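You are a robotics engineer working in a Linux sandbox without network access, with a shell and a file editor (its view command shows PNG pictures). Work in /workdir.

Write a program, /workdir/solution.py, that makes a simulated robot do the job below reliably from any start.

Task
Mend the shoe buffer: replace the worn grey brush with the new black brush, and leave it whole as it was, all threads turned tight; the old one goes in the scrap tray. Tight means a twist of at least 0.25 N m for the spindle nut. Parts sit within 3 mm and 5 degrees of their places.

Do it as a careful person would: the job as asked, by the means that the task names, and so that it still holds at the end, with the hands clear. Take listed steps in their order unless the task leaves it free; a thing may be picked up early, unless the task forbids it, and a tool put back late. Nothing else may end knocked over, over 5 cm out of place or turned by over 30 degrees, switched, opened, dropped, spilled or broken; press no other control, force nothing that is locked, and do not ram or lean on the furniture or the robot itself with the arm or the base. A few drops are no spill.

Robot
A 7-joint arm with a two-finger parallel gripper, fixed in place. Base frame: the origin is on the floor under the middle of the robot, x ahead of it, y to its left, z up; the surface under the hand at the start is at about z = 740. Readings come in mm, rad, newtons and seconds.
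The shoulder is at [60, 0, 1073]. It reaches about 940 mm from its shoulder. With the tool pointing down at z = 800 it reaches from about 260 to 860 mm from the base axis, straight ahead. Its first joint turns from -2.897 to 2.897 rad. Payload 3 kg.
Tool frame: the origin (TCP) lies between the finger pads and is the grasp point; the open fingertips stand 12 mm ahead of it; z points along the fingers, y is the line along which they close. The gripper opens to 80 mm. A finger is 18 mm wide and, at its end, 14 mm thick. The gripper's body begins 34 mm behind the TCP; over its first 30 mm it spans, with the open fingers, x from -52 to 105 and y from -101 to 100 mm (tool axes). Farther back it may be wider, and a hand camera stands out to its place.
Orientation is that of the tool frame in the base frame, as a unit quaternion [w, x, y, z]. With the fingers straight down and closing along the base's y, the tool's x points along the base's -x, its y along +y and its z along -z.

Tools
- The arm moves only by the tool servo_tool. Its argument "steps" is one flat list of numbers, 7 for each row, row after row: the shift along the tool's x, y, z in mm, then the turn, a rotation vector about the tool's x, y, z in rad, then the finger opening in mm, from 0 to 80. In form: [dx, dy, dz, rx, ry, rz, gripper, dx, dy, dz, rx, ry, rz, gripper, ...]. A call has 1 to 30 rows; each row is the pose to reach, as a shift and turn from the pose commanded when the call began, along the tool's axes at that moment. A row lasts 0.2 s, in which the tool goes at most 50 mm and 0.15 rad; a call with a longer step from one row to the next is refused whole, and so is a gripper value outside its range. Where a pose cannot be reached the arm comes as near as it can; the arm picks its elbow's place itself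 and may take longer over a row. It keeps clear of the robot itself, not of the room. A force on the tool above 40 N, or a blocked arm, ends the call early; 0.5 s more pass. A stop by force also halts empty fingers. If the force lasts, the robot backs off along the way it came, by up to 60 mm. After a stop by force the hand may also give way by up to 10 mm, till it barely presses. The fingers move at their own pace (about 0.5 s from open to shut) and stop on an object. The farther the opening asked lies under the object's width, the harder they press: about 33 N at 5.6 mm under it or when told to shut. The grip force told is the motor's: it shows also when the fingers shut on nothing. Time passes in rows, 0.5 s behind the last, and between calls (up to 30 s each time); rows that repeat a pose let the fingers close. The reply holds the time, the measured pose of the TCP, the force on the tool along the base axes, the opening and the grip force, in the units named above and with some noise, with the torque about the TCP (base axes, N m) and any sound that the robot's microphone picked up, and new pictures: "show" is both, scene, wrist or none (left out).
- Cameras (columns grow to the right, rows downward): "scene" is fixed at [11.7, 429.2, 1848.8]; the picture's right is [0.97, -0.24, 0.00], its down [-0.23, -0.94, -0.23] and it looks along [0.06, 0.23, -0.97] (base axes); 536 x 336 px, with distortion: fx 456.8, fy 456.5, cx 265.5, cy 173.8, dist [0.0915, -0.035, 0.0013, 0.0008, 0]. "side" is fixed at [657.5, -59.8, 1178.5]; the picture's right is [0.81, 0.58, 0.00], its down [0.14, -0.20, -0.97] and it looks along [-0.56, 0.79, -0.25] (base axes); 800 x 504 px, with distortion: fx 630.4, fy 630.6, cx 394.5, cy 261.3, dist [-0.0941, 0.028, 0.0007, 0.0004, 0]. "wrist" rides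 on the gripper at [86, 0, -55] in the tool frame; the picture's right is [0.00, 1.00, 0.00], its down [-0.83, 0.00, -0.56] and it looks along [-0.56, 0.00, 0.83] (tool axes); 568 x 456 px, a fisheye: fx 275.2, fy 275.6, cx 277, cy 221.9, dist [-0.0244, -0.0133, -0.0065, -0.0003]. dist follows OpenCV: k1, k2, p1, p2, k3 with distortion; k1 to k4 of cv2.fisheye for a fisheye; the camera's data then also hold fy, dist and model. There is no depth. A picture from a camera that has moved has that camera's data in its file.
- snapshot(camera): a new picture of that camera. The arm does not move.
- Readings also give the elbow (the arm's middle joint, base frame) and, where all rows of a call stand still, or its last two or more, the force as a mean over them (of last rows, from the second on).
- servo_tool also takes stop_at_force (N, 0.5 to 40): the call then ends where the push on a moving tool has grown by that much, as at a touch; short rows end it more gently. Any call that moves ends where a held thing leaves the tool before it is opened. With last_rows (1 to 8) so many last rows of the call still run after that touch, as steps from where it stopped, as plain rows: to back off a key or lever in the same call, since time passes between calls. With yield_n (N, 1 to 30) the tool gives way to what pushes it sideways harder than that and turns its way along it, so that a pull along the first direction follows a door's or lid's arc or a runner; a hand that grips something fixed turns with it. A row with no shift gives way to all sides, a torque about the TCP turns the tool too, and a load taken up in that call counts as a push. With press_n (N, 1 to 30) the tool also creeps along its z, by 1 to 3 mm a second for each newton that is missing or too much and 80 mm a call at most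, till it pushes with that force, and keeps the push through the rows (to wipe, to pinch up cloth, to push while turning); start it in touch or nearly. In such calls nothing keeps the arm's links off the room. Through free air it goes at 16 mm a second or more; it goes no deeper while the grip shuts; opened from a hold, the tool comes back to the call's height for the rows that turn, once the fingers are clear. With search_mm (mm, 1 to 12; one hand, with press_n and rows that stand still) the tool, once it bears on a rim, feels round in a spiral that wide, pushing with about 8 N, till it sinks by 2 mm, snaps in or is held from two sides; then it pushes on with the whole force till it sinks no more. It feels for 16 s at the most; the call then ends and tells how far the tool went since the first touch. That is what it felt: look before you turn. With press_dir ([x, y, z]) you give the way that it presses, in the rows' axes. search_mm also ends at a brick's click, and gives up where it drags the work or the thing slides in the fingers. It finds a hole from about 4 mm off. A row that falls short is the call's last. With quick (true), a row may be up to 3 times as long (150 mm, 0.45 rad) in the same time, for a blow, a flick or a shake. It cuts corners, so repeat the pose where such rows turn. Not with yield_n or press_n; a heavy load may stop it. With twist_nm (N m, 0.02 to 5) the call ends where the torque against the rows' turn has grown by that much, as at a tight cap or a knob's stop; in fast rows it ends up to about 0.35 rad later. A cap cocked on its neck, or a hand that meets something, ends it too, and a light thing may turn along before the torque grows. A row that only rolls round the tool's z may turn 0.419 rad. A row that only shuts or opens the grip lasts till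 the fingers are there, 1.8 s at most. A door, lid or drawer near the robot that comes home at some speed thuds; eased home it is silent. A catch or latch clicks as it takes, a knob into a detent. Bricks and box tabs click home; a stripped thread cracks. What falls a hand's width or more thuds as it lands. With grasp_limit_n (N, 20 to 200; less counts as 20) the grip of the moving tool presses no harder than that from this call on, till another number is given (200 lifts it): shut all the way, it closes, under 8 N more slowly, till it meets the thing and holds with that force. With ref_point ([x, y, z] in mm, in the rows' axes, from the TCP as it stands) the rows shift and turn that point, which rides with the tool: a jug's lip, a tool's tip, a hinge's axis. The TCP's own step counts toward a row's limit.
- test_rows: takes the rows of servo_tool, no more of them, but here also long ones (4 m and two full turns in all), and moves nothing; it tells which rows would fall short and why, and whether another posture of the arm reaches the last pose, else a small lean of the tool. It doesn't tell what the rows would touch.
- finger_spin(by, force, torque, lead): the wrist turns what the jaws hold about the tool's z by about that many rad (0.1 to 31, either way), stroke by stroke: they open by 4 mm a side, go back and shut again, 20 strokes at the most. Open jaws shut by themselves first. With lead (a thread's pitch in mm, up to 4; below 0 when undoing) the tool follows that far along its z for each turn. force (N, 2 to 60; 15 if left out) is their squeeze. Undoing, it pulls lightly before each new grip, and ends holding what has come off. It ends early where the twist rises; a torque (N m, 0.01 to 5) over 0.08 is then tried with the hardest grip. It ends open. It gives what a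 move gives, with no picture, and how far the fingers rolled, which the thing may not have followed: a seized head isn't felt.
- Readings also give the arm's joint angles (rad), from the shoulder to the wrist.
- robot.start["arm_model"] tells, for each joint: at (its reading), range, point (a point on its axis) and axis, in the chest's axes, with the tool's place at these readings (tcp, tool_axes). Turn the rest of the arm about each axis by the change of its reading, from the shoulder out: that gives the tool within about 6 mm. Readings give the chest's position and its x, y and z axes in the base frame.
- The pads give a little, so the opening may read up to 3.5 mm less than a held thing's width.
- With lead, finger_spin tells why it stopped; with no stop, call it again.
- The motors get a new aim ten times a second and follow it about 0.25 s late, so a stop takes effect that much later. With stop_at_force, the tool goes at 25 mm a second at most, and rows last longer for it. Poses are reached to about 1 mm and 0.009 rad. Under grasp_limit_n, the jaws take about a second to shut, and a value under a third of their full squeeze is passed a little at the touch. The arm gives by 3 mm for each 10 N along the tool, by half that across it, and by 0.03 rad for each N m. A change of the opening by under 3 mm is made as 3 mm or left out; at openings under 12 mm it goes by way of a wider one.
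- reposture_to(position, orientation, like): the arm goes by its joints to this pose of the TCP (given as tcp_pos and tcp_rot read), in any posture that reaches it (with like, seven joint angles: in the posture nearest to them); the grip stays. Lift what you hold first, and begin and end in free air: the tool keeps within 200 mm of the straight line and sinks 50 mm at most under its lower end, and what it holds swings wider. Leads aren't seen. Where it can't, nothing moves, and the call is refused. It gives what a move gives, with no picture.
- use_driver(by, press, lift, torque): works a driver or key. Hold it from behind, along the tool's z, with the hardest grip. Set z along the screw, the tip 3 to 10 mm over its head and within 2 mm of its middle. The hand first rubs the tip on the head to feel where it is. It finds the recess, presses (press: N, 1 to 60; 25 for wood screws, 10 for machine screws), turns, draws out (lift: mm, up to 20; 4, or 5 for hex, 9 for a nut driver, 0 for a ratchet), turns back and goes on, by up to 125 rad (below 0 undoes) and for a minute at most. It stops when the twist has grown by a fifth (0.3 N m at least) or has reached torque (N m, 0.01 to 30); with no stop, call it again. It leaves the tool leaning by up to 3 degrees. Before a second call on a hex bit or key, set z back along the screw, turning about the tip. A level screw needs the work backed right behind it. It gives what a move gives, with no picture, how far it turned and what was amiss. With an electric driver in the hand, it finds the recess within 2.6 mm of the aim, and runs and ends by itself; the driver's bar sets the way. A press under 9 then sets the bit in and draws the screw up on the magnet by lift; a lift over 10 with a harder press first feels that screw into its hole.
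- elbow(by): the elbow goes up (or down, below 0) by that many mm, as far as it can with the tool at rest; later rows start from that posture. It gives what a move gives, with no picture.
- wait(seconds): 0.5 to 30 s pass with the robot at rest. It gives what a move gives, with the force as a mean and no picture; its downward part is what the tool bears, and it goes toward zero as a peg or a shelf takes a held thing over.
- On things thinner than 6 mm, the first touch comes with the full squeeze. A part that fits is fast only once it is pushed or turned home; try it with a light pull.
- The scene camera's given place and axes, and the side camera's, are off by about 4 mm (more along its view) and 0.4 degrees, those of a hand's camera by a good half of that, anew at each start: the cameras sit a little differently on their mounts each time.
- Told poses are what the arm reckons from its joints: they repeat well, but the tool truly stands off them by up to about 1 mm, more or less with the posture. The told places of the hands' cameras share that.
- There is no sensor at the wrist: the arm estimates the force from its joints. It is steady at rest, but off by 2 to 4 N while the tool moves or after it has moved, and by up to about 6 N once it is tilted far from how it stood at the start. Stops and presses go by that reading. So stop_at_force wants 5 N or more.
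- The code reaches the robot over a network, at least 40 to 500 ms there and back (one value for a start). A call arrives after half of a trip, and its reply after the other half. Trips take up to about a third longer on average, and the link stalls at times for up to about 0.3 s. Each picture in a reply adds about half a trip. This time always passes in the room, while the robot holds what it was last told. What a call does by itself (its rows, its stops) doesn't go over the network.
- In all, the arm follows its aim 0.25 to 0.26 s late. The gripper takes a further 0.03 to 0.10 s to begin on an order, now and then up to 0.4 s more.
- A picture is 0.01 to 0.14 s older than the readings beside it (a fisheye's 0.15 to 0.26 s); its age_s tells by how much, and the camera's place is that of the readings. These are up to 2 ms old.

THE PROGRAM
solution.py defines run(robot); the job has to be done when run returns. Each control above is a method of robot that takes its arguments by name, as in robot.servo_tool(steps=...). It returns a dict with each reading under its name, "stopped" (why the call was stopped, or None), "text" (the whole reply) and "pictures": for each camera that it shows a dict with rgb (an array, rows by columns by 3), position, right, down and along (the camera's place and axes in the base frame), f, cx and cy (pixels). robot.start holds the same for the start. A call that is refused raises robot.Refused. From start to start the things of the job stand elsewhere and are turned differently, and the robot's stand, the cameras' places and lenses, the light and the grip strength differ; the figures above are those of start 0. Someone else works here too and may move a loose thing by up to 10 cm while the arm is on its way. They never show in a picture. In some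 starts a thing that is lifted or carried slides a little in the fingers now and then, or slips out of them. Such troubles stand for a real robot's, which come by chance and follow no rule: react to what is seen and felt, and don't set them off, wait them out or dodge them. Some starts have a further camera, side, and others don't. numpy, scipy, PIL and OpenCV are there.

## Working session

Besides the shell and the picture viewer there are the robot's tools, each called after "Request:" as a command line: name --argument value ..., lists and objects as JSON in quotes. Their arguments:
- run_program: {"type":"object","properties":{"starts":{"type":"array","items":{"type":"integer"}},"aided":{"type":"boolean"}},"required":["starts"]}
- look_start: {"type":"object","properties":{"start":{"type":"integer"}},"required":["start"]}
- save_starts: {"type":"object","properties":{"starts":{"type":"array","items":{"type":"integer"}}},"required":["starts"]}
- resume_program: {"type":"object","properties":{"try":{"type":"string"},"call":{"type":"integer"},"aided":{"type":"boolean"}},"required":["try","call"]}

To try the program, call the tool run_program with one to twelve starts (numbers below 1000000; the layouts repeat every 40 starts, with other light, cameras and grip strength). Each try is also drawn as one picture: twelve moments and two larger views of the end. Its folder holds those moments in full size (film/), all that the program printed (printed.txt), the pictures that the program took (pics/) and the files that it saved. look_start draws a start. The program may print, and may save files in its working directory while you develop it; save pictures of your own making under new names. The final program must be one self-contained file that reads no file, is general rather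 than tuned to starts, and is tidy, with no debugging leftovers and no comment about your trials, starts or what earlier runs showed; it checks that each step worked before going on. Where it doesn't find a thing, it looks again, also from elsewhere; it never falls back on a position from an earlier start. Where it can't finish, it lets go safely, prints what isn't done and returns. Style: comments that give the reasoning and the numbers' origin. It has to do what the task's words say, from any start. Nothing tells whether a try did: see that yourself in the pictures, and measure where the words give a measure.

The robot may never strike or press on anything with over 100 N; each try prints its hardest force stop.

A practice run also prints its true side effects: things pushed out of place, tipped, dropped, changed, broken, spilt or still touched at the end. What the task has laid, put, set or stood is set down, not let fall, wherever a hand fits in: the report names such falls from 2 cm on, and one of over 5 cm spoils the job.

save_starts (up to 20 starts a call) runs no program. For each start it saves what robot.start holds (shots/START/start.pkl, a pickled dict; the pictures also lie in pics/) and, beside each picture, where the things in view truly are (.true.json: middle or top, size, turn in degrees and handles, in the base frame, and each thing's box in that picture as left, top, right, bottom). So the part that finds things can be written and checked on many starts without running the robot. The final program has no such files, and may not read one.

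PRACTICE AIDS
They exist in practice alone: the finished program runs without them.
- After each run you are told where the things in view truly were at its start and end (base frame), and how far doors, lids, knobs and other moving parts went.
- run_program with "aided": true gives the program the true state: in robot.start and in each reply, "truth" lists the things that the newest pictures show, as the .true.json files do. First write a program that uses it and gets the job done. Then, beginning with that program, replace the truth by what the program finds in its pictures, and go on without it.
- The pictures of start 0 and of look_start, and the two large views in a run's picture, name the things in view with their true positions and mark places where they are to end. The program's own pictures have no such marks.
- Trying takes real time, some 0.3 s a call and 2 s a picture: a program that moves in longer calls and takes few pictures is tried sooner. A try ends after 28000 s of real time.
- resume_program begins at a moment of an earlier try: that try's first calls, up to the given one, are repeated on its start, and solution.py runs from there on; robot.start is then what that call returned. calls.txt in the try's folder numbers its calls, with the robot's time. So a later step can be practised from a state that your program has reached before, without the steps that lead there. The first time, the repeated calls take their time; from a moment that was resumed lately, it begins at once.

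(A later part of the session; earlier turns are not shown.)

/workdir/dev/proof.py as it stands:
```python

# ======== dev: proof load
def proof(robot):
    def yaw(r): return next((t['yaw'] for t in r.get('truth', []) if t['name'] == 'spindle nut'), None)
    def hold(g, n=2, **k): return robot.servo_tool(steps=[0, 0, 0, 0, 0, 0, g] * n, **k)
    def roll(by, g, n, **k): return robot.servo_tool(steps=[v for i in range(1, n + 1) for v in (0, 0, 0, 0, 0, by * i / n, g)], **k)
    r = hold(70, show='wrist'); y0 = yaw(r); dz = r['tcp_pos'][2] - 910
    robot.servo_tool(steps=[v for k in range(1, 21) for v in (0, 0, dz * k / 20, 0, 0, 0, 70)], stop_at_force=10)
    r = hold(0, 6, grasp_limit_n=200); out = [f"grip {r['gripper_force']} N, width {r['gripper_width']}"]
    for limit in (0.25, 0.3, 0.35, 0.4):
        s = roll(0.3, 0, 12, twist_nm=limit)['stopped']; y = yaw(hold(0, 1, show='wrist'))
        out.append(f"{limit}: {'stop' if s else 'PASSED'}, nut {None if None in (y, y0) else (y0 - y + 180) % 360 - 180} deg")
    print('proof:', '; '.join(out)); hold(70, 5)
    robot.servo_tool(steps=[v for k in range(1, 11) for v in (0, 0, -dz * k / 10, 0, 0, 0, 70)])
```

Request:
run_program --starts '[3000,3003,3006,3009,3012,3015,3018,3021,3024,3027,3031,3036]' --aided false

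```text
start 3000: the program ran to its end; ended at 811 s after 224 calls; force stops 1, the hardest at 40 N; side effects: none; picture: runs/043_start3000/film.png
truly, at the start (base frame, mm): black brush middle [271.0, 790.0, 759.0], turned 78.0 degrees; spindle spacer middle [70.0, 690.0, 848.0], turned 0.0 degrees; polishing disc middle [70.0, 690.0, 871.0], turned 0.0 degrees; clamp plate middle [70.0, 690.0, 891.0], turned 0.0 degrees; spindle nut middle [70.0, 690.0, 905.0], turned 0.0 degrees; worn grey brush middle [70.0, 690.0, 821.0], turned 0.0 degrees; scrap top [260.0, 615.0, 744.0], turned 0.0 degrees
truly, at the end (base frame, mm): black brush middle [70.0, 690.0, 821.0], turned 90.0 degrees; spindle spacer middle [70.0, 690.0, 848.0], turned 0.0 degrees; polishing disc middle [70.0, 690.0, 871.0], turned 0.0 degrees; clamp plate middle [70.0, 690.0, 891.0], turned 0.0 degrees; spindle nut middle [70.0, 690.0, 905.0], turned -37.0 degrees; worn grey brush middle [260.0, 621.0, 763.0], turned -15.0 degrees; scrap top [260.0, 616.0, 744.0], turned 0.0 degrees; scrap tray middle [260.0, 616.0, 752.0], turned 0.0 degrees; shoe buffer leaflet middle [-35.0, 962.0, 873.0], turned -1.0 degrees
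Setback: the black brush has been moved
Done: the black brush is on, the nut is tight and the worn brush is in the tray.

start 3003: the program ran to its end; ended at 822 s after 219 calls; force stops 0; side effects: none; picture: runs/043_start3003/film.png
truly, at the start (base frame, mm): black brush middle [424.0, 706.0, 759.0], turned -152.0 degrees; spindle spacer middle [70.0, 690.0, 848.0], turned 0.0 degrees; polishing disc middle [70.0, 690.0, 871.0], turned 0.0 degrees; clamp plate middle [70.0, 690.0, 891.0], turned 0.0 degrees; spindle nut middle [70.0, 690.0, 905.0], turned 0.0 degrees; worn grey brush middle [70.0, 690.0, 821.0], turned 0.0 degrees; scrap top [260.0, 615.0, 744.0], turned 0.0 degrees
truly, at the end (base frame, mm): black brush middle [71.0, 690.0, 821.0], turned 180.0 degrees; spindle spacer middle [70.0, 690.0, 848.0], turned 1.0 degrees; polishing disc middle [70.0, 690.0, 871.0], turned 0.0 degrees; clamp plate middle [71.0, 690.0, 891.0], turned -90.0 degrees; spindle nut middle [70.0, 690.0, 905.0], turned -48.0 degrees; worn grey brush middle [251.0, 618.0, 763.0], turned -33.0 degrees; scrap top [260.0, 615.0, 744.0], turned 0.0 degrees; shoe buffer leaflet middle [-45.0, 909.0, 873.0], turned 17.0 degrees; scrap tray middle [260.0, 615.0, 752.0], turned 0.0 degrees
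Done: the black brush is on, the nut is tight and the worn brush is in the tray.

start 3006: the program ran to its end; ended at 928 s after 230 calls; force stops 1, the hardest at 40 N; side effects: none; picture: runs/043_start3006/film.png
truly, at the start (base frame, mm): black brush middle [713.0, 110.0, 759.0], turned 74.0 degrees; polishing disc middle [640.0, 230.0, 871.0], turned -90.0 degrees; clamp plate middle [640.0, 230.0, 891.0], turned -90.0 degrees; spindle nut middle [640.0, 230.0, 905.0], turned -90.0 degrees; worn grey brush middle [640.0, 230.0, 821.0], turned -90.0 degrees; scrap top [565.0, 40.0, 744.0], turned -90.0 degrees; scrap tray middle [565.0, 40.0, 752.0], turned -90.0 degrees
truly, at the end (base frame, mm): black brush middle [640.0, 230.0, 821.0], turned 90.0 degrees; polishing disc middle [640.0, 230.0, 871.0], turned -90.0 degrees; clamp plate middle [640.0, 230.0, 891.0], turned -90.0 degrees; spindle nut middle [640.0, 230.0, 905.0], turned -58.0 degrees; worn grey brush middle [565.0, 40.0, 763.0], turned -101.0 degrees; scrap top [565.0, 40.0, 744.0], turned -90.0 degrees; scrap tray middle [565.0, 40.0, 752.0], turned -90.0 degrees; shoe buffer leaflet middle [926.0, 184.0, 873.0], turned -87.0 degrees
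Done: the black brush is on, the nut is tight and the worn brush is in the tray.

start 3009: the program ran to its end; ended at 910 s after 238 calls; force stops 0; side effects: none; picture: runs/043_start3009/film.png
truly, at the start (base frame, mm): black brush middle [922.0, 75.0, 759.0], turned 152.0 degrees; polishing disc middle [740.0, 280.0, 871.0], turned -90.0 degrees; clamp plate middle [740.0, 280.0, 891.0], turned -90.0 degrees; spindle nut middle [740.0, 280.0, 905.0], turned -90.0 degrees; worn grey brush middle [740.0, 280.0, 821.0], turned -90.0 degrees; scrap top [665.0, 90.0, 744.0], turned -90.0 degrees
truly, at the end (base frame, mm): black brush middle [740.0, 280.0, 821.0], turned 90.0 degrees; polishing disc middle [740.0, 281.0, 871.0], turned -90.0 degrees; clamp plate middle [740.0, 280.0, 891.0], turned -90.0 degrees; spindle nut middle [740.0, 280.0, 905.0], turned -110.0 degrees; worn grey brush middle [665.0, 91.0, 763.0], turned -120.0 degrees; scrap top [665.0, 90.0, 744.0], turned -90.0 degrees; scrap tray middle [665.0, 90.0, 752.0], turned -90.0 degrees; shoe buffer leaflet middle [1018.0, 387.0, 873.0], turned -87.0 degrees
Done: the black brush is on, the nut is tight and the worn brush is in the tray.

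start 3012: the program ran to its end; ended at 901 s after 259 calls; force stops 0; side effects: none; picture: runs/043_start3012/film.png
truly, at the start (base frame, mm): black brush middle [765.0, 341.0, 759.0], turned -171.0 degrees; polishing disc middle [640.0, 380.0, 871.0], turned -90.0 degrees; clamp plate middle [640.0, 380.0, 891.0], turned -90.0 degrees; spindle nut middle [640.0, 380.0, 905.0], turned -90.0 degrees; worn grey brush middle [640.0, 380.0, 821.0], turned -90.0 degrees; scrap top [565.0, 190.0, 744.0], turned -90.0 degrees
truly, at the end (base frame, mm): black brush middle [640.0, 380.0, 821.0], turned 180.0 degrees; polishing disc middle [640.0, 380.0, 871.0], turned -90.0 degrees; clamp plate middle [640.0, 380.0, 891.0], turned -90.0 degrees; spindle nut middle [640.0, 380.0, 905.0], turned -53.0 degrees; worn grey brush middle [565.0, 192.0, 763.0], turned -124.0 degrees; scrap top [565.0, 190.0, 744.0], turned -90.0 degrees; scrap tray middle [565.0, 190.0, 752.0], turned -90.0 degrees; shoe buffer leaflet middle [948.0, 457.0, 873.0], turned -87.0 degrees
Setback: the black brush needs another grip
Setback: the spindle nut has left the fingers
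Done: the black brush is on, the nut is tight and the worn brush is in the tray.

start 3015: the program ran to its end; ended at 986 s after 271 calls; force stops 0; side effects: none; picture: runs/043_start3015/film.png
truly, at the start (base frame, mm): black brush middle [587.0, -563.0, 759.0], turned -55.0 degrees; polishing disc middle [686.0, -361.0, 871.0], turned -135.0 degrees; clamp plate middle [686.0, -361.0, 891.0], turned -135.0 degrees; spindle nut middle [686.0, -361.0, 905.0], turned -135.0 degrees; worn grey brush middle [686.0, -361.0, 821.0], turned -135.0 degrees; scrap top [499.0, -442.0, 744.0], turned -135.0 degrees; scrap tray middle [499.0, -442.0, 752.0], turned -135.0 degrees
truly, at the end (base frame, mm): black brush middle [686.0, -361.0, 821.0], turned -45.0 degrees; polishing disc middle [686.0, -361.0, 871.0], turned -135.0 degrees; clamp plate middle [686.0, -360.0, 891.0], turned -135.0 degrees; spindle nut middle [686.0, -361.0, 905.0], turned -169.0 degrees; worn grey brush middle [499.0, -443.0, 763.0], turned -150.0 degrees; scrap top [499.0, -442.0, 744.0], turned -135.0 degrees; scrap tray middle [499.0, -442.0, 752.0], turned -135.0 degrees; shoe buffer leaflet middle [955.0, -507.0, 873.0], turned -129.0 degrees
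Done: the black brush is on, the nut is tight and the worn brush is in the tray.

start 3018: the program ran to its end; ended at 837 s after 230 calls; force stops 0; side effects: none; picture: runs/043_start3018/film.png
truly, at the start (base frame, mm): black brush middle [626.0, 544.0, 759.0], turned 166.0 degrees; spindle spacer middle [396.0, 651.0, 848.0], turned -45.0 degrees; polishing disc middle [396.0, 651.0, 871.0], turned -45.0 degrees; clamp plate middle [396.0, 651.0, 891.0], turned -45.0 degrees; spindle nut middle [396.0, 651.0, 905.0], turned -45.0 degrees; worn grey brush middle [396.0, 651.0, 821.0], turned -45.0 degrees; scrap top [477.0, 463.0, 744.0], turned -45.0 degrees
truly, at the end (base frame, mm): black brush middle [396.0, 651.0, 821.0], turned 135.0 degrees; spindle spacer middle [396.0, 651.0, 848.0], turned -46.0 degrees; polishing disc middle [396.0, 650.0, 871.0], turned -46.0 degrees; clamp plate middle [396.0, 650.0, 891.0], turned -45.0 degrees; spindle nut middle [396.0, 651.0, 905.0], turned -119.0 degrees; worn grey brush middle [478.0, 463.0, 763.0], turned -61.0 degrees; scrap top [477.0, 463.0, 744.0], turned -45.0 degrees; scrap tray middle [477.0, 463.0, 752.0], turned -45.0 degrees; shoe buffer leaflet middle [668.0, 836.0, 873.0], turned -45.0 degrees
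Done: the black brush is on, the nut is tight and the worn brush is in the tray.

start 3021: the program ran to its end; ended at 934 s after 238 calls; force stops 0; side effects: none; picture: runs/043_start3021/film.png
truly, at the start (base frame, mm): black brush middle [890.0, 30.0, 759.0], turned -83.0 degrees; spindle spacer middle [790.0, 180.0, 848.0], turned -90.0 degrees; polishing disc middle [790.0, 180.0, 871.0], turned -90.0 degrees; clamp plate middle [790.0, 180.0, 891.0], turned -90.0 degrees; spindle nut middle [790.0, 180.0, 905.0], turned -90.0 degrees; worn grey brush middle [790.0, 180.0, 821.0], turned -90.0 degrees; scrap top [715.0, -10.0, 744.0], turned -90.0 degrees
truly, at the end (base frame, mm): black brush middle [790.0, 180.0, 821.0], turned -90.0 degrees; spindle spacer middle [790.0, 180.0, 848.0], turned -90.0 degrees; polishing disc middle [790.0, 180.0, 871.0], turned -90.0 degrees; clamp plate middle [790.0, 180.0, 891.0], turned -90.0 degrees; spindle nut middle [790.0, 180.0, 905.0], turned -154.0 degrees; worn grey brush middle [717.0, -10.0, 763.0], turned -120.0 degrees; scrap top [715.0, -10.0, 744.0], turned -90.0 degrees; scrap tray middle [715.0, -10.0, 752.0], turned -90.0 degrees; shoe buffer leaflet middle [1097.0, 162.0, 873.0], turned -87.0 degrees
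Done: the black brush is on, the nut is tight and the worn brush is in the tray.

start 3024: the program ran to its end; ended at 848 s after 224 calls; force stops 0; side effects: none; picture: runs/043_start3024/film.png
truly, at the start (base frame, mm): black brush middle [662.0, -13.0, 759.0], turned -1.0 degrees; polishing disc middle [690.0, 330.0, 871.0], turned -90.0 degrees; clamp plate middle [690.0, 330.0, 891.0], turned -90.0 degrees; spindle nut middle [690.0, 330.0, 905.0], turned -90.0 degrees; worn grey brush middle [690.0, 330.0, 821.0], turned -90.0 degrees; scrap top [615.0, 140.0, 744.0], turned -90.0 degrees
truly, at the end (base frame, mm): black brush middle [690.0, 331.0, 821.0], turned 90.0 degrees; polishing disc middle [690.0, 330.0, 871.0], turned -90.0 degrees; clamp plate middle [690.0, 330.0, 891.0], turned -91.0 degrees; spindle nut middle [690.0, 330.0, 905.0], turned -142.0 degrees; worn grey brush middle [615.0, 141.0, 763.0], turned -134.0 degrees; scrap top [615.0, 140.0, 744.0], turned -90.0 degrees; shoe buffer leaflet middle [911.0, 340.0, 873.0], turned -89.0 degrees; scrap tray middle [615.0, 140.0, 752.0], turned -90.0 degrees
Done: the black brush is on, the nut is tight and the worn brush is in the tray.

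start 3027: the program ran to its end; ended at 912 s after 268 calls; force stops 0; side effects: none; picture: runs/043_start3027/film.png
truly, at the start (base frame, mm): black brush middle [671.0, -482.0, 759.0], turned 125.0 degrees; polishing disc middle [721.0, -255.0, 871.0], turned -135.0 degrees; clamp plate middle [721.0, -255.0, 891.0], turned -135.0 degrees; spindle nut middle [721.0, -255.0, 905.0], turned -135.0 degrees; worn grey brush middle [721.0, -255.0, 821.0], turned -135.0 degrees; scrap top [534.0, -336.0, 744.0], turned -135.0 degrees
truly, at the end (base frame, mm): black brush middle [722.0, -255.0, 821.0], turned 135.0 degrees; polishing disc middle [721.0, -255.0, 871.0], turned -134.0 degrees; clamp plate middle [721.0, -255.0, 891.0], turned -136.0 degrees; spindle nut middle [721.0, -255.0, 905.0], turned -141.0 degrees; worn grey brush middle [535.0, -337.0, 763.0], turned -125.0 degrees; scrap top [534.0, -336.0, 744.0], turned -135.0 degrees; shoe buffer leaflet middle [965.0, -300.0, 873.0], turned -133.0 degrees; scrap tray middle [534.0, -336.0, 752.0], turned -135.0 degrees
Setback: the spindle nut has left the fingers
Setback: the worn grey brush has left the fingers
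Setback: the clamp plate has left the fingers
Done: the black brush is on, the nut is tight and the worn brush is in the tray.

start 3031: the program ran to its end; ended at 829 s after 226 calls; force stops 0; side effects: none; picture: runs/043_start3031/film.png
truly, at the start (base frame, mm): black brush middle [924.0, 174.0, 759.0], turned -138.0 degrees; spindle spacer middle [740.0, 380.0, 848.0], turned -90.0 degrees; polishing disc middle [740.0, 380.0, 871.0], turned -90.0 degrees; clamp plate middle [740.0, 380.0, 891.0], turned -90.0 degrees; spindle nut middle [740.0, 380.0, 905.0], turned -90.0 degrees; worn grey brush middle [740.0, 380.0, 821.0], turned -90.0 degrees; scrap top [665.0, 190.0, 744.0], turned -90.0 degrees
truly, at the end (base frame, mm): black brush middle [740.0, 380.0, 821.0], turned 180.0 degrees; spindle spacer middle [740.0, 380.0, 848.0], turned -1.0 degrees; polishing disc middle [740.0, 380.0, 871.0], turned 90.0 degrees; clamp plate middle [740.0, 380.0, 891.0], turned -90.0 degrees; spindle nut middle [740.0, 380.0, 905.0], turned -143.0 degrees; worn grey brush middle [667.0, 191.0, 763.0], turned -136.0 degrees; scrap top [665.0, 190.0, 744.0], turned -90.0 degrees; shoe buffer leaflet middle [954.0, 513.0, 873.0], turned -77.0 degrees; scrap tray middle [665.0, 190.0, 752.0], turned -90.0 degrees
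Done: the black brush is on, the nut is tight and the worn brush is in the tray.

start 3036: the program ran to its end; ended at 909 s after 238 calls; force stops 0; side effects: none; picture: runs/043_start3036/film.png
truly, at the start (base frame, mm): black brush middle [731.0, 127.0, 759.0], turned 167.0 degrees; polishing disc middle [640.0, 380.0, 871.0], turned -90.0 degrees; clamp plate middle [640.0, 380.0, 891.0], turned -90.0 degrees; spindle nut middle [640.0, 380.0, 905.0], turned -90.0 degrees; worn grey brush middle [640.0, 380.0, 821.0], turned -90.0 degrees; scrap top [565.0, 190.0, 744.0], turned -90.0 degrees
truly, at the end (base frame, mm): black brush middle [639.0, 380.0, 821.0], turned -180.0 degrees; polishing disc middle [640.0, 380.0, 871.0], turned -90.0 degrees; clamp plate middle [640.0, 380.0, 891.0], turned -90.0 degrees; spindle nut middle [640.0, 380.0, 905.0], turned -171.0 degrees; worn grey brush middle [566.0, 190.0, 763.0], turned -120.0 degrees; scrap top [565.0, 190.0, 744.0], turned -90.0 degrees; shoe buffer leaflet middle [882.0, 514.0, 873.0], turned -72.0 degrees; scrap tray middle [565.0, 190.0, 752.0], turned -90.0 degrees
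Done: the black brush is on, the nut is tight and the worn brush is in the tray.
```

```bash
cd /workdir; (cat dev/proof.py; echo 'def run(robot): proof(robot)') > solution.py; for d in runs/043_*; do echo $d $(tail -1 $d/calls.txt); done
```

```text
runs/043_start3000 224 810.5 s servo_tool
runs/043_start3003 219 822.5 s servo_tool
runs/043_start3006 230 927.6 s servo_tool
runs/043_start3009 238 909.9 s servo_tool
runs/043_start3012 259 900.5 s servo_tool
runs/043_start3015 271 986.0 s servo_tool
runs/043_start3018 230 836.8 s servo_tool
runs/043_start3021 238 933.7 s servo_tool
runs/043_start3024 224 848.2 s servo_tool
runs/043_start3027 268 912.2 s servo_tool
runs/043_start3031 226 828.8 s servo_tool
runs/043_start3036 238 909.2 s servo_tool
```

Request:
resume_program --try "043_start3000" --call 224 --aided true

```text
start 3000: the program ran to its end; ended at 830 s after 13 calls; force stops 1, the hardest at 40 N; side effects: none; picture: runs/044_start3000/film.png
truly, at the start (base frame, mm): black brush middle [271.0, 790.0, 759.0], turned 78.0 degrees; spindle spacer middle [70.0, 690.0, 848.0], turned 0.0 degrees; polishing disc middle [70.0, 690.0, 871.0], turned 0.0 degrees; clamp plate middle [70.0, 690.0, 891.0], turned 0.0 degrees; spindle nut middle [70.0, 690.0, 905.0], turned 0.0 degrees; worn grey brush middle [70.0, 690.0, 821.0], turned 0.0 degrees; scrap top [260.0, 615.0, 744.0], turned 0.0 degrees
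truly, at the end (base frame, mm): black brush middle [70.0, 690.0, 821.0], turned 90.0 degrees; spindle spacer middle [70.0, 690.0, 848.0], turned 0.0 degrees; polishing disc middle [70.0, 690.0, 871.0], turned 0.0 degrees; clamp plate middle [70.0, 690.0, 891.0], turned 0.0 degrees; spindle nut middle [70.0, 690.0, 905.0], turned -37.0 degrees; worn grey brush middle [260.0, 621.0, 763.0], turned -15.0 degrees; scrap top [260.0, 616.0, 744.0], turned 0.0 degrees; scrap tray middle [260.0, 616.0, 752.0], turned 0.0 degrees; shoe buffer leaflet middle [-35.0, 962.0, 873.0], turned -1.0 degrees
proof: grip 45.1 N, width 36.6; 0.25: stop, nut 0.0 deg; 0.3: stop, nut 0.0 deg; 0.35: stop, nut 0.0 deg; 0.4: stop, nut 0.0 deg
```

Request:
resume_program --try "043_start3003" --call 219 --aided true

```text
start 3003: the program ran to its end; ended at 845 s after 13 calls; force stops 0; side effects: none; picture: runs/045_start3003/film.png
truly, at the start (base frame, mm): black brush middle [424.0, 706.0, 759.0], turned -152.0 degrees; spindle spacer middle [70.0, 690.0, 848.0], turned 0.0 degrees; polishing disc middle [70.0, 690.0, 871.0], turned 0.0 degrees; clamp plate middle [70.0, 690.0, 891.0], turned 0.0 degrees; spindle nut middle [70.0, 690.0, 905.0], turned 0.0 degrees; worn grey brush middle [70.0, 690.0, 821.0], turned 0.0 degrees; scrap top [260.0, 615.0, 744.0], turned 0.0 degrees
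truly, at the end (base frame, mm): black brush middle [71.0, 690.0, 821.0], turned 180.0 degrees; spindle spacer middle [70.0, 690.0, 848.0], turned 1.0 degrees; polishing disc middle [70.0, 690.0, 871.0], turned 0.0 degrees; clamp plate middle [71.0, 690.0, 891.0], turned -90.0 degrees; spindle nut middle [70.0, 690.0, 905.0], turned -48.0 degrees; worn grey brush middle [251.0, 618.0, 763.0], turned -33.0 degrees; scrap top [260.0, 615.0, 744.0], turned 0.0 degrees; shoe buffer leaflet middle [-45.0, 909.0, 873.0], turned 17.0 degrees; scrap tray middle [260.0, 615.0, 752.0], turned 0.0 degrees
proof: grip 44.0 N, width 36.1; 0.25: stop, nut 0.0 deg; 0.3: stop, nut 0.0 deg; 0.35: stop, nut 0.0 deg; 0.4: stop, nut 0.0 deg
```

Request:
resume_program --try "043_start3006" --call 230 --aided true

```text
start 3006: the program ran to its end; ended at 958 s after 13 calls; force stops 1, the hardest at 40 N; side effects: none; picture: runs/046_start3006/film.png
truly, at the start (base frame, mm): black brush middle [713.0, 110.0, 759.0], turned 74.0 degrees; polishing disc middle [640.0, 230.0, 871.0], turned -90.0 degrees; clamp plate middle [640.0, 230.0, 891.0], turned -90.0 degrees; spindle nut middle [640.0, 230.0, 905.0], turned -90.0 degrees; worn grey brush middle [640.0, 230.0, 821.0], turned -90.0 degrees; scrap top [565.0, 40.0, 744.0], turned -90.0 degrees; scrap tray middle [565.0, 40.0, 752.0], turned -90.0 degrees
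truly, at the end (base frame, mm): black brush middle [640.0, 230.0, 821.0], turned 90.0 degrees; polishing disc middle [640.0, 230.0, 871.0], turned -90.0 degrees; clamp plate middle [640.0, 230.0, 891.0], turned -91.0 degrees; spindle nut middle [640.0, 230.0, 905.0], turned -109.0 degrees; worn grey brush middle [565.0, 40.0, 763.0], turned -101.0 degrees; scrap top [565.0, 40.0, 744.0], turned -90.0 degrees; scrap tray middle [565.0, 40.0, 752.0], turned -90.0 degrees; shoe buffer leaflet middle [926.0, 184.0, 873.0], turned -87.0 degrees
proof: grip 40.6 N, width 36.3; 0.25: PASSED, nut 17.0 deg; 0.3: stop, nut 20.0 deg; 0.35: PASSED, nut 38.0 deg; 0.4: stop, nut 51.0 deg
```

Request:
resume_program --try "043_start3009" --call 238 --aided true

```text
start 3009: the program ran to its end; ended at 934 s after 13 calls; force stops 0; side effects: none; picture: runs/047_start3009/film.png
truly, at the start (base frame, mm): black brush middle [922.0, 75.0, 759.0], turned 152.0 degrees; polishing disc middle [740.0, 280.0, 871.0], turned -90.0 degrees; clamp plate middle [740.0, 280.0, 891.0], turned -90.0 degrees; spindle nut middle [740.0, 280.0, 905.0], turned -90.0 degrees; worn grey brush middle [740.0, 280.0, 821.0], turned -90.0 degrees; scrap top [665.0, 90.0, 744.0], turned -90.0 degrees
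truly, at the end (base frame, mm): black brush middle [740.0, 280.0, 821.0], turned 90.0 degrees; polishing disc middle [740.0, 281.0, 871.0], turned -90.0 degrees; clamp plate middle [740.0, 280.0, 891.0], turned -90.0 degrees; spindle nut middle [740.0, 280.0, 905.0], turned -110.0 degrees; worn grey brush middle [665.0, 91.0, 763.0], turned -120.0 degrees; scrap top [665.0, 90.0, 744.0], turned -90.0 degrees; scrap tray middle [665.0, 90.0, 752.0], turned -90.0 degrees; shoe buffer leaflet middle [1018.0, 387.0, 873.0], turned -87.0 degrees
proof: grip 39.8 N, width 37.2; 0.25: stop, nut 0.0 deg; 0.3: stop, nut 0.0 deg; 0.35: stop, nut 0.0 deg; 0.4: stop, nut 0.0 deg
```

Request:
resume_program --try "043_start3012" --call 259 --aided true

```text
start 3012: the program ran to its end; ended at 928 s after 13 calls; force stops 0; side effects: none; picture: runs/048_start3012/film.png
truly, at the start (base frame, mm): black brush middle [765.0, 341.0, 759.0], turned -171.0 degrees; polishing disc middle [640.0, 380.0, 871.0], turned -90.0 degrees; clamp plate middle [640.0, 380.0, 891.0], turned -90.0 degrees; spindle nut middle [640.0, 380.0, 905.0], turned -90.0 degrees; worn grey brush middle [640.0, 380.0, 821.0], turned -90.0 degrees; scrap top [565.0, 190.0, 744.0], turned -90.0 degrees
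truly, at the end (base frame, mm): black brush middle [640.0, 380.0, 821.0], turned 180.0 degrees; polishing disc middle [640.0, 380.0, 871.0], turned -90.0 degrees; clamp plate middle [640.0, 380.0, 891.0], turned -90.0 degrees; spindle nut middle [640.0, 380.0, 905.0], turned -95.0 degrees; worn grey brush middle [565.0, 192.0, 763.0], turned -124.0 degrees; scrap top [565.0, 190.0, 744.0], turned -90.0 degrees; scrap tray middle [565.0, 190.0, 752.0], turned -90.0 degrees; shoe buffer leaflet middle [948.0, 457.0, 873.0], turned -87.0 degrees
proof: grip 35.2 N, width 36.3; 0.25: PASSED, nut 18.0 deg; 0.3: PASSED, nut 34.0 deg; 0.35: stop, nut 34.0 deg; 0.4: stop, nut 42.0 deg
```

Request:
resume_program --try "043_start3015" --call 271 --aided true

```text
start 3015: the program ran to its end; ended at 1012 s after 13 calls; force stops 0; side effects: none; picture: runs/049_start3015/film.png
truly, at the start (base frame, mm): black brush middle [587.0, -563.0, 759.0], turned -55.0 degrees; polishing disc middle [686.0, -361.0, 871.0], turned -135.0 degrees; clamp plate middle [686.0, -361.0, 891.0], turned -135.0 degrees; spindle nut middle [686.0, -361.0, 905.0], turned -135.0 degrees; worn grey brush middle [686.0, -361.0, 821.0], turned -135.0 degrees; scrap top [499.0, -442.0, 744.0], turned -135.0 degrees; scrap tray middle [499.0, -442.0, 752.0], turned -135.0 degrees
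truly, at the end (base frame, mm): black brush middle [686.0, -361.0, 821.0], turned -45.0 degrees; polishing disc middle [686.0, -361.0, 871.0], turned -135.0 degrees; clamp plate middle [686.0, -360.0, 891.0], turned -135.0 degrees; spindle nut middle [686.0, -361.0, 905.0], turned -169.0 degrees; worn grey brush middle [499.0, -443.0, 763.0], turned -150.0 degrees; scrap top [499.0, -442.0, 744.0], turned -135.0 degrees; scrap tray middle [499.0, -442.0, 752.0], turned -135.0 degrees; shoe buffer leaflet middle [955.0, -507.0, 873.0], turned -129.0 degrees
proof: grip 44.2 N, width 37.2; 0.25: stop, nut 0.0 deg; 0.3: stop, nut 0.0 deg; 0.35: stop, nut 0.0 deg; 0.4: stop, nut 0.0 deg
```

Request:
resume_program --try "043_start3018" --call 230 --aided true

```text
start 3018: the program ran to its end; ended at 857 s after 13 calls; force stops 0; side effects: none; picture: runs/050_start3018/film.png
truly, at the start (base frame, mm): black brush middle [626.0, 544.0, 759.0], turned 166.0 degrees; spindle spacer middle [396.0, 651.0, 848.0], turned -45.0 degrees; polishing disc middle [396.0, 651.0, 871.0], turned -45.0 degrees; clamp plate middle [396.0, 651.0, 891.0], turned -45.0 degrees; spindle nut middle [396.0, 651.0, 905.0], turned -45.0 degrees; worn grey brush middle [396.0, 651.0, 821.0], turned -45.0 degrees; scrap top [477.0, 463.0, 744.0], turned -45.0 degrees
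truly, at the end (base frame, mm): black brush middle [396.0, 651.0, 821.0], turned 135.0 degrees; spindle spacer middle [396.0, 651.0, 848.0], turned -46.0 degrees; polishing disc middle [396.0, 650.0, 871.0], turned -46.0 degrees; clamp plate middle [396.0, 650.0, 891.0], turned -45.0 degrees; spindle nut middle [396.0, 651.0, 905.0], turned -119.0 degrees; worn grey brush middle [478.0, 463.0, 763.0], turned -61.0 degrees; scrap top [477.0, 463.0, 744.0], turned -45.0 degrees; scrap tray middle [477.0, 463.0, 752.0], turned -45.0 degrees; shoe buffer leaflet middle [668.0, 836.0, 873.0], turned -45.0 degrees
proof: grip 34.7 N, width 36.4; 0.25: stop, nut 0.0 deg; 0.3: stop, nut 0.0 deg; 0.35: stop, nut 0.0 deg; 0.4: stop, nut 0.0 deg
```

Request:
resume_program --try "043_start3021" --call 238 --aided true

```text
start 3021: the program ran to its end; ended at 959 s after 13 calls; force stops 0; side effects: none; picture: runs/051_start3021/film.png
truly, at the start (base frame, mm): black brush middle [890.0, 30.0, 759.0], turned -83.0 degrees; spindle spacer middle [790.0, 180.0, 848.0], turned -90.0 degrees; polishing disc middle [790.0, 180.0, 871.0], turned -90.0 degrees; clamp plate middle [790.0, 180.0, 891.0], turned -90.0 degrees; spindle nut middle [790.0, 180.0, 905.0], turned -90.0 degrees; worn grey brush middle [790.0, 180.0, 821.0], turned -90.0 degrees; scrap top [715.0, -10.0, 744.0], turned -90.0 degrees
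truly, at the end (base frame, mm): black brush middle [790.0, 180.0, 821.0], turned -90.0 degrees; spindle spacer middle [790.0, 180.0, 848.0], turned -90.0 degrees; polishing disc middle [790.0, 180.0, 871.0], turned -90.0 degrees; clamp plate middle [790.0, 180.0, 891.0], turned -90.0 degrees; spindle nut middle [790.0, 180.0, 905.0], turned -154.0 degrees; worn grey brush middle [717.0, -10.0, 763.0], turned -120.0 degrees; scrap top [715.0, -10.0, 744.0], turned -90.0 degrees; scrap tray middle [715.0, -10.0, 752.0], turned -90.0 degrees; shoe buffer leaflet middle [1097.0, 162.0, 873.0], turned -87.0 degrees
proof: grip 37.8 N, width 36.2; 0.25: stop, nut 0.0 deg; 0.3: stop, nut 0.0 deg; 0.35: stop, nut 0.0 deg; 0.4: stop, nut 0.0 deg
```

Request:
resume_program --try "043_start3024" --call 224 --aided true

```text
start 3024: the program ran to its end; ended at 869 s after 13 calls; force stops 0; side effects: none; picture: runs/052_start3024/film.png
truly, at the start (base frame, mm): black brush middle [662.0, -13.0, 759.0], turned -1.0 degrees; polishing disc middle [690.0, 330.0, 871.0], turned -90.0 degrees; clamp plate middle [690.0, 330.0, 891.0], turned -90.0 degrees; spindle nut middle [690.0, 330.0, 905.0], turned -90.0 degrees; worn grey brush middle [690.0, 330.0, 821.0], turned -90.0 degrees; scrap top [615.0, 140.0, 744.0], turned -90.0 degrees
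truly, at the end (base frame, mm): black brush middle [690.0, 331.0, 821.0], turned 90.0 degrees; polishing disc middle [690.0, 330.0, 871.0], turned -90.0 degrees; clamp plate middle [690.0, 330.0, 891.0], turned -91.0 degrees; spindle nut middle [690.0, 330.0, 905.0], turned -142.0 degrees; worn grey brush middle [615.0, 141.0, 763.0], turned -134.0 degrees; scrap top [615.0, 140.0, 744.0], turned -90.0 degrees; shoe buffer leaflet middle [911.0, 340.0, 873.0], turned -89.0 degrees; scrap tray middle [615.0, 140.0, 752.0], turned -90.0 degrees
proof: grip 33.1 N, width 36.4; 0.25: stop, nut 0.0 deg; 0.3: stop, nut 0.0 deg; 0.35: stop, nut 0.0 deg; 0.4: stop, nut 0.0 deg
```

Request:
resume_program --try "043_start3027" --call 268 --aided true

```text
start 3027: the program ran to its end; ended at 933 s after 13 calls; force stops 0; side effects: none; picture: runs/053_start3027/film.png
truly, at the start (base frame, mm): black brush middle [671.0, -482.0, 759.0], turned 125.0 degrees; polishing disc middle [721.0, -255.0, 871.0], turned -135.0 degrees; clamp plate middle [721.0, -255.0, 891.0], turned -135.0 degrees; spindle nut middle [721.0, -255.0, 905.0], turned -135.0 degrees; worn grey brush middle [721.0, -255.0, 821.0], turned -135.0 degrees; scrap top [534.0, -336.0, 744.0], turned -135.0 degrees
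truly, at the end (base frame, mm): black brush middle [722.0, -255.0, 821.0], turned 135.0 degrees; polishing disc middle [721.0, -255.0, 871.0], turned -134.0 degrees; clamp plate middle [721.0, -255.0, 891.0], turned -136.0 degrees; spindle nut middle [721.0, -255.0, 905.0], turned -141.0 degrees; worn grey brush middle [535.0, -337.0, 763.0], turned -125.0 degrees; scrap top [534.0, -336.0, 744.0], turned -135.0 degrees; shoe buffer leaflet middle [965.0, -300.0, 873.0], turned -133.0 degrees; scrap tray middle [534.0, -336.0, 752.0], turned -135.0 degrees
proof: grip 40.7 N, width 37.1; 0.25: stop, nut 0.0 deg; 0.3: stop, nut 0.0 deg; 0.35: stop, nut 0.0 deg; 0.4: stop, nut 0.0 deg
```

Request:
resume_program --try "043_start3031" --call 226 --aided true

```text
start 3031: the program ran to its end; ended at 848 s after 13 calls; force stops 0; side effects: none; picture: runs/054_start3031/film.png
truly, at the start (base frame, mm): black brush middle [924.0, 174.0, 759.0], turned -138.0 degrees; spindle spacer middle [740.0, 380.0, 848.0], turned -90.0 degrees; polishing disc middle [740.0, 380.0, 871.0], turned -90.0 degrees; clamp plate middle [740.0, 380.0, 891.0], turned -90.0 degrees; spindle nut middle [740.0, 380.0, 905.0], turned -90.0 degrees; worn grey brush middle [740.0, 380.0, 821.0], turned -90.0 degrees; scrap top [665.0, 190.0, 744.0], turned -90.0 degrees
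truly, at the end (base frame, mm): black brush middle [740.0, 380.0, 821.0], turned 180.0 degrees; spindle spacer middle [740.0, 380.0, 848.0], turned -1.0 degrees; polishing disc middle [740.0, 380.0, 871.0], turned 90.0 degrees; clamp plate middle [740.0, 380.0, 891.0], turned -90.0 degrees; spindle nut middle [740.0, 380.0, 905.0], turned -143.0 degrees; worn grey brush middle [667.0, 191.0, 763.0], turned -136.0 degrees; scrap top [665.0, 190.0, 744.0], turned -90.0 degrees; shoe buffer leaflet middle [954.0, 513.0, 873.0], turned -77.0 degrees; scrap tray middle [665.0, 190.0, 752.0], turned -90.0 degrees
proof: grip 37.5 N, width 36.3; 0.25: stop, nut 0.0 deg; 0.3: stop, nut 0.0 deg; 0.35: stop, nut 0.0 deg; 0.4: stop, nut 0.0 deg
```

Request:
resume_program --try "043_start3036" --call 238 --aided true

```text
start 3036: the program ran to its end; ended at 929 s after 13 calls; force stops 0; side effects: none; picture: runs/055_start3036/film.png
truly, at the start (base frame, mm): black brush middle [731.0, 127.0, 759.0], turned 167.0 degrees; polishing disc middle [640.0, 380.0, 871.0], turned -90.0 degrees; clamp plate middle [640.0, 380.0, 891.0], turned -90.0 degrees; spindle nut middle [640.0, 380.0, 905.0], turned -90.0 degrees; worn grey brush middle [640.0, 380.0, 821.0], turned -90.0 degrees; scrap top [565.0, 190.0, 744.0], turned -90.0 degrees
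truly, at the end (base frame, mm): black brush middle [639.0, 380.0, 821.0], turned -180.0 degrees; polishing disc middle [640.0, 380.0, 871.0], turned -90.0 degrees; clamp plate middle [640.0, 380.0, 891.0], turned -90.0 degrees; spindle nut middle [640.0, 380.0, 905.0], turned -171.0 degrees; worn grey brush middle [566.0, 190.0, 763.0], turned -120.0 degrees; scrap top [565.0, 190.0, 744.0], turned -90.0 degrees; shoe buffer leaflet middle [882.0, 514.0, 873.0], turned -72.0 degrees; scrap tray middle [565.0, 190.0, 752.0], turned -90.0 degrees
proof: grip 35.6 N, width 36.4; 0.25: stop, nut 0.0 deg; 0.3: stop, nut 0.0 deg; 0.35: stop, nut 0.0 deg; 0.4: stop, nut 0.0 deg
```

```bash
cd /workdir; cp candidate_043.py solution.py; cmp solution.py runs/043_start3000/solution.py && echo "final program restored"; grep -v "servo_tool$" runs/043_start3000/calls.txt; echo; grep -v "servo_tool$" runs/043_start3006/calls.txt
```

```text
final program restored
1 3.0 s reposture_to
17 98.3 s finger_spin
25 171.7 s finger_spin
33 243.1 s finger_spin
191 656.8 s finger_spin
199 735.0 s finger_spin
207 787.2 s finger_spin

1 3.1 s reposture_to
17 100.6 s finger_spin
25 176.0 s finger_spin
33 250.8 s finger_spin
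189 686.3 s finger_spin
197 763.0 s finger_spin
205 844.3 s finger_spin
213 897.4 s finger_spin
```

```bash
cd /workdir; tail -19 runs/043_start3006/calls.txt | tr '\n' ';'; echo; grep -n spin runs/043_start3012/calls.txt | tail -1; tail -34 runs/043_start3012/calls.txt | tr '\n' ';'; cat > solution.py <<'E'
import numpy as np
def run(robot):
    def T(r): return ' '.join(f"{t['name'][-5:]} {t['centre']} y{t['yaw']:.0f} t{t.get('tilt')}" for t in r.get('truth', []) if t['name'] in ('spindle nut', 'clamp plate'))
    def hold(g, n=2, **k): return robot.servo_tool(steps=[0, 0, 0, 0, 0, 0, g] * n, **k)
    def roll(by, g, n, **k): return robot.servo_tool(steps=[v for i in [*range(1, n + 1), n] for v in (0, 0, 0, 0, 0, by * i / n, g)], **k)
    def say(tag, r):
        w, x, y, z = r['tcp_rot']
        print(tag, 'S' if r['stopped'] else '-', r['tcp_pos'], 'az %.1f lean %.1f' % (np.degrees(2 * np.arctan2(y, x)), np.degrees(2 * np.hypot(w, z))), 'F', r['contact_force'], 'M', r['moment'], 'w', r['gripper_width'], T(r))
    say('start', robot.start); say('look', hold(0, show='wrist'))
    for limit in (0.5, 0.5, 0.5, 0.6, 0.7, 0.85, 1.0, 0.25, 0.25):
        say(limit, roll(0.15, 0, 6, twist_nm=limit, show='wrist'))
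    for _ in range(2):
        say('open', hold(70, 4)); say('shut', hold(0, 5, show='wrist'))
        for limit in (0.25, 0.35, 0.5): say(limit, roll(0.15, 0, 6, twist_nm=limit, show='wrist'))
E
```

```text
212 858.0 s servo_tool;213 897.4 s finger_spin;214 899.0 s servo_tool;215 900.5 s servo_tool;216 901.5 s servo_tool;217 903.5 s servo_tool;218 904.5 s servo_tool;219 905.9 s servo_tool;220 906.8 s servo_tool;221 911.0 s servo_tool;222 913.1 s servo_tool;223 918.1 s servo_tool;224 919.3 s servo_tool;225 920.5 s servo_tool;226 921.8 s servo_tool;227 923.3 s servo_tool;228 924.9 s servo_tool;229 925.8 s servo_tool;230 927.6 s servo_tool;
242:242 876.3 s finger_spin
226 753.1 s finger_spin;227 754.5 s servo_tool;228 756.0 s servo_tool;229 758.4 s servo_tool;230 759.3 s servo_tool;231 760.5 s servo_tool;232 761.3 s servo_tool;233 765.5 s servo_tool;234 829.9 s finger_spin;235 831.3 s servo_tool;236 832.7 s servo_tool;237 835.2 s servo_tool;238 836.0 s servo_tool;239 837.2 s servo_tool;240 838.1 s servo_tool;241 842.1 s servo_tool;242 876.3 s finger_spin;243 877.7 s servo_tool;244 879.1 s servo_tool;245 880.0 s servo_tool;246 881.8 s servo_tool;247 882.6 s servo_tool;248 883.8 s servo_tool;249 884.7 s servo_tool;250 888.6 s servo_tool;251 890.2 s servo_tool;252 891.4 s servo_tool;253 892.6 s servo_tool;254 893.7 s servo_tool;255 894.8 s servo_tool;256 896.6 s servo_tool;257 898.0 s servo_tool;258 898.9 s servo_tool;259 900.5 s servo_tool;
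```

Request:
resume_program --try "043_start3006" --call 226 --aided true

```text
start 3006: the program ran to its end; ended at 955 s after 20 calls; force stops 1, the hardest at 40 N; side effects: sb knob is still touched; picture: runs/056_start3006/film.png
truly, at the start (base frame, mm): black brush middle [713.0, 110.0, 759.0], turned 74.0 degrees; polishing disc middle [640.0, 230.0, 871.0], turned -90.0 degrees; clamp plate middle [640.0, 230.0, 891.0], turned -90.0 degrees; spindle nut middle [640.0, 230.0, 905.0], turned -90.0 degrees; worn grey brush middle [640.0, 230.0, 821.0], turned -90.0 degrees; scrap top [565.0, 40.0, 744.0], turned -90.0 degrees; scrap tray middle [565.0, 40.0, 752.0], turned -90.0 degrees
truly, at the end (base frame, mm): black brush middle [640.0, 230.0, 821.0], turned 90.0 degrees; polishing disc middle [640.0, 230.0, 871.0], turned -90.0 degrees; clamp plate middle [640.0, 230.0, 891.0], turned -90.0 degrees; spindle nut middle [640.0, 230.0, 905.0], turned -59.0 degrees; worn grey brush middle [565.0, 40.0, 763.0], turned -101.0 degrees; scrap top [565.0, 40.0, 744.0], turned -90.0 degrees; scrap tray middle [565.0, 40.0, 752.0], turned -90.0 degrees; shoe buffer leaflet middle [926.0, 184.0, 873.0], turned -87.0 degrees
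.7 S [638.7, 231.3, 911.2] az 134.8 lean 0.1 F [-3.6, -0.7, 8.8] M [-0.17, 0.31, -0.06] w 36.3 plate [640.0, 230.0, 891.0] y-90 t0 e nut [640.0, 230.0, 905.0] y-58 t0
0.85 - [638.6, 232.0, 911.2] az 127.2 lean 0.1 F [0.7, 2.1, -1.6] M [0.06, -0.17, 0.58] w 37.0 plate [640.0, 230.0, 891.0] y-90 t0 e nut [640.0, 230.0, 905.0] y-59 t0
1.0 - [639.1, 231.7, 911.3] az 118.2 lean 0.1 F [3.4, 2.7, -1.2] M [0.01, 0.21, 0.5] w 37.2 plate [640.0, 230.0, 891.0] y-90 t0 e nut [640.0, 230.0, 905.0] y-59 t0
0.25 - [639.2, 231.8, 911.2] az 109.0 lean 0.1 F [2.8, 0.7, -2.3] M [0.19, -0.07, 0.09] w 36.3 plate [640.0, 230.0, 891.0] y-90 t0 e nut [640.0, 230.0, 905.0] y-59 t0
0.25 S [639.4, 231.7, 911.2] az 107.1 lean 0.3 F [5.6, 2.4, -6.3] M [0.05, 0.3, 0.1] w 36.3 plate [640.0, 230.0, 891.0] y-90 t0 e nut [640.0, 230.0, 905.0] y-59 t0
open - [639.3, 231.7, 911.2] az 107.1 lean 0.1 F [-0.7, -0.7, -1.7] M [0.1, 0.0, 0.15] w 70.4 plate [640.0, 230.0, 891.0] y-90 t0 e nut [640.0, 230.0, 905.0] y-59 t0
shut - [639.4, 231.7, 911.2] az 107.1 lean 0.1 F [-4.4, -1.7, 4.3] M [0.05, -0.33, -0.04] w 36.3 plate [640.0, 230.0, 891.0] y-90 t0 e nut [640.0, 230.0, 905.0] y-59 t0
0.25 S [639.3, 231.9, 911.2] az 106.3 lean 0.0 F [6.4, 1.3, -6.2] M [0.14, 0.28, 0.08] w 36.3 plate [640.0, 230.0, 891.0] y-90 t0 e nut [640.0, 230.0, 905.0] y-59 t0
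0.35 S [639.3, 232.0, 911.2] az 105.7 lean 0.0 F [-3.8, -0.8, 7.2] M [-0.09, 0.2, -0.22] w 36.3 plate [640.0, 230.0, 891.0] y-90 t0 e nut [640.0, 230.0, 905.0] y-59 t0
0.5 S [639.3, 232.1, 911.2] az 105.5 lean 0.0 F [6.1, 0.8, -6.6] M [0.31, 0.24, 0.14] w 36.3 plate [640.0, 230.0, 891.0] y-90 t0 e nut [640.0, 230.0, 905.0] y-59 t0
open - [639.3, 232.1, 911.2] az 105.6 lean 0.2 F [-0.4, -1.1, -0.8] M [0.17, -0.03, -0.03] w 70.2 plate [640.0, 230.0, 891.0] y-90 t0 e nut [640.0, 230.0, 905.0] y-59 t0
shut - [639.3, 232.1, 911.2] az 105.6 lean 0.1 F [1.3, -1.5, -0.1] M [0.14, 0.43, 0.08] w 36.3 plate [640.0, 230.0, 891.0] y-90 t0 e nut [640.0, 230.0, 905.0] y-59 t0
0.25 S [639.3, 232.2, 911.2] az 105.3 lean 0.1 F [1.7, -1.6, -0.3] M [0.33, 0.23, -0.02] w 36.3 plate [640.0, 230.0, 891.0] y-90 t0 e nut [640.0, 230.0, 905.0] y-59 t0
0.35 S [639.3, 232.3, 911.2] az 105.0 lean 0.1 F [1.5, -0.8, 0.1] M [0.26, 0.43, -0.11] w 36.3 plate [640.0, 230.0, 891.0] y-90 t0 e nut [640.0, 230.0, 905.0] y-59 t0
0.5 S [639.1, 232.3, 911.1] az 104.5 lean 0.2 F [2.0, -0.3, 0.4] M [0.1, 0.38, -0.05] w 36.3 plate [640.0, 230.0, 891.0] y-90 t0 e nut [640.0, 230.0, 905.0] y-59 t0
```

Request:
resume_program --try "043_start3012" --call 255 --aided true

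```text
start 3012: the program ran to its end; ended at 926 s after 20 calls; force stops 0; side effects: sb knob is still touched; picture: runs/057_start3012/film.png
truly, at the start (base frame, mm): black brush middle [765.0, 341.0, 759.0], turned -171.0 degrees; polishing disc middle [640.0, 380.0, 871.0], turned -90.0 degrees; clamp plate middle [640.0, 380.0, 891.0], turned -90.0 degrees; spindle nut middle [640.0, 380.0, 905.0], turned -90.0 degrees; worn grey brush middle [640.0, 380.0, 821.0], turned -90.0 degrees; scrap top [565.0, 190.0, 744.0], turned -90.0 degrees
truly, at the end (base frame, mm): black brush middle [640.0, 380.0, 821.0], turned 180.0 degrees; polishing disc middle [640.0, 380.0, 871.0], turned -90.0 degrees; clamp plate middle [640.0, 380.0, 891.0], turned -90.0 degrees; spindle nut middle [640.0, 380.0, 905.0], turned -101.0 degrees; worn grey brush middle [565.0, 192.0, 763.0], turned -124.0 degrees; scrap top [565.0, 190.0, 744.0], turned -90.0 degrees; scrap tray middle [565.0, 190.0, 752.0], turned -90.0 degrees; shoe buffer leaflet middle [948.0, 457.0, 873.0], turned -87.0 degrees
 t0
0.7 - [638.8, 380.6, 911.0] az 152.6 lean 0.3 F [4.2, 2.3, 1.4] M [-0.21, 0.2, 0.16] w 36.3 plate [640.0, 380.0, 891.0] y-90 t0 e nut [640.0, 380.0, 905.0] y-71 t0
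0.85 - [639.0, 380.9, 910.9] az 144.1 lean 0.4 F [-0.3, 1.0, 3.7] M [-0.1, 0.17, 0.19] w 36.3 plate [640.0, 380.0, 891.0] y-90 t0 e nut [640.0, 380.0, 905.0] y-79 t0
1.0 - [639.1, 381.1, 910.8] az 135.5 lean 0.5 F [-1.9, 2.7, 2.1] M [0.07, -0.3, 0.2] w 36.3 plate [640.0, 380.0, 891.0] y-90 t0 e nut [640.0, 380.0, 905.0] y-88 t0
0.25 S [639.2, 381.2, 910.8] az 130.8 lean 0.5 F [2.8, 1.3, 1.7] M [0.22, -0.08, -0.02] w 36.3 plate [640.0, 380.0, 891.0] y-90 t0 e nut [640.0, 380.0, 905.0] y-93 t0
0.25 - [639.4, 381.3, 910.8] az 122.4 lean 0.4 F [-1.6, -2.1, 3.3] M [0.22, -0.31, 0.05] w 36.3 plate [640.0, 380.0, 890.0] y-90 t0 e nut [640.0, 380.0, 904.0] y-101 t0
open - [639.4, 381.3, 910.8] az 122.4 lean 0.4 F [1.3, -1.4, 1.3] M [0.16, -0.04, 0.07] w 70.3 plate [640.0, 380.0, 891.0] y-90 t0 e nut [640.0, 380.0, 905.0] y-101 t0
shut - [639.4, 381.3, 910.8] az 122.5 lean 0.4 F [3.4, 0.9, 1.7] M [-0.08, 0.37, 0.15] w 36.3 plate [640.0, 380.0, 891.0] y-90 t0 e nut [640.0, 380.0, 905.0] y-101 t0
0.25 S [639.4, 381.3, 910.8] az 122.4 lean 0.5 F [3.1, 0.7, 0.9] M [0.09, 0.32, 0.04] w 36.3 plate [640.0, 380.0, 891.0] y-90 t0 e nut [640.0, 380.0, 905.0] y-101 t0
0.35 S [639.4, 381.4, 910.8] az 122.1 lean 0.5 F [4.2, 2.0, -0.6] M [0.24, 0.14, 0.08] w 36.3 plate [640.0, 380.0, 891.0] y-90 t0 e nut [640.0, 380.0, 905.0] y-101 t0
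0.5 S [639.2, 381.4, 910.8] az 121.9 lean 0.5 F [0.2, -0.7, 0.5] M [0.36, -0.41, 0.04] w 36.3 plate [640.0, 380.0, 891.0] y-90 t0 e nut [640.0, 380.0, 905.0] y-101 t0
open - [639.2, 381.3, 910.8] az 122.0 lean 0.5 F [0.7, 0.1, 0.6] M [0.06, 0.04, 0.09] w 70.3 plate [640.0, 380.0, 891.0] y-90 t0 e nut [640.0, 380.0, 905.0] y-101 t0
shut - [639.2, 381.3, 910.9] az 122.1 lean 0.6 F [2.5, 0.9, 0.9] M [-0.13, 0.44, 0.32] w 36.3 plate [640.0, 380.0, 891.0] y-90 t0 e nut [640.0, 380.0, 905.0] y-101 t0
0.25 S [639.2, 381.4, 910.9] az 121.9 lean 0.6 F [2.0, 1.2, 0.3] M [-0.02, 0.34, 0.21] w 36.3 plate [640.0, 380.0, 891.0] y-90 t0 e nut [640.0, 380.0, 905.0] y-101 t0
0.35 S [639.2, 381.5, 910.8] az 121.8 lean 0.6 F [2.4, 0.5, 0.4] M [0.04, 0.3, 0.25] w 36.3 plate [640.0, 380.0, 891.0] y-90 t0 e nut [640.0, 380.0, 905.0] y-101 t0
0.5 S [639.1, 381.5, 910.8] az 121.7 lean 0.7 F [1.4, 0.8, 0.8] M [-0.06, 0.34, 0.35] w 36.3 plate [640.0, 380.0, 891.0] y-90 t0 e nut [640.0, 380.0, 905.0] y-101 t0
```

```bash
cd /workdir; cp solution.py dev/tight_check6.py; cp candidate_043.py solution.py; ls runs/056*/pics | head -4
```

```text
260_wrist.json
260_wrist.png
261_wrist.json
261_wrist.png
```

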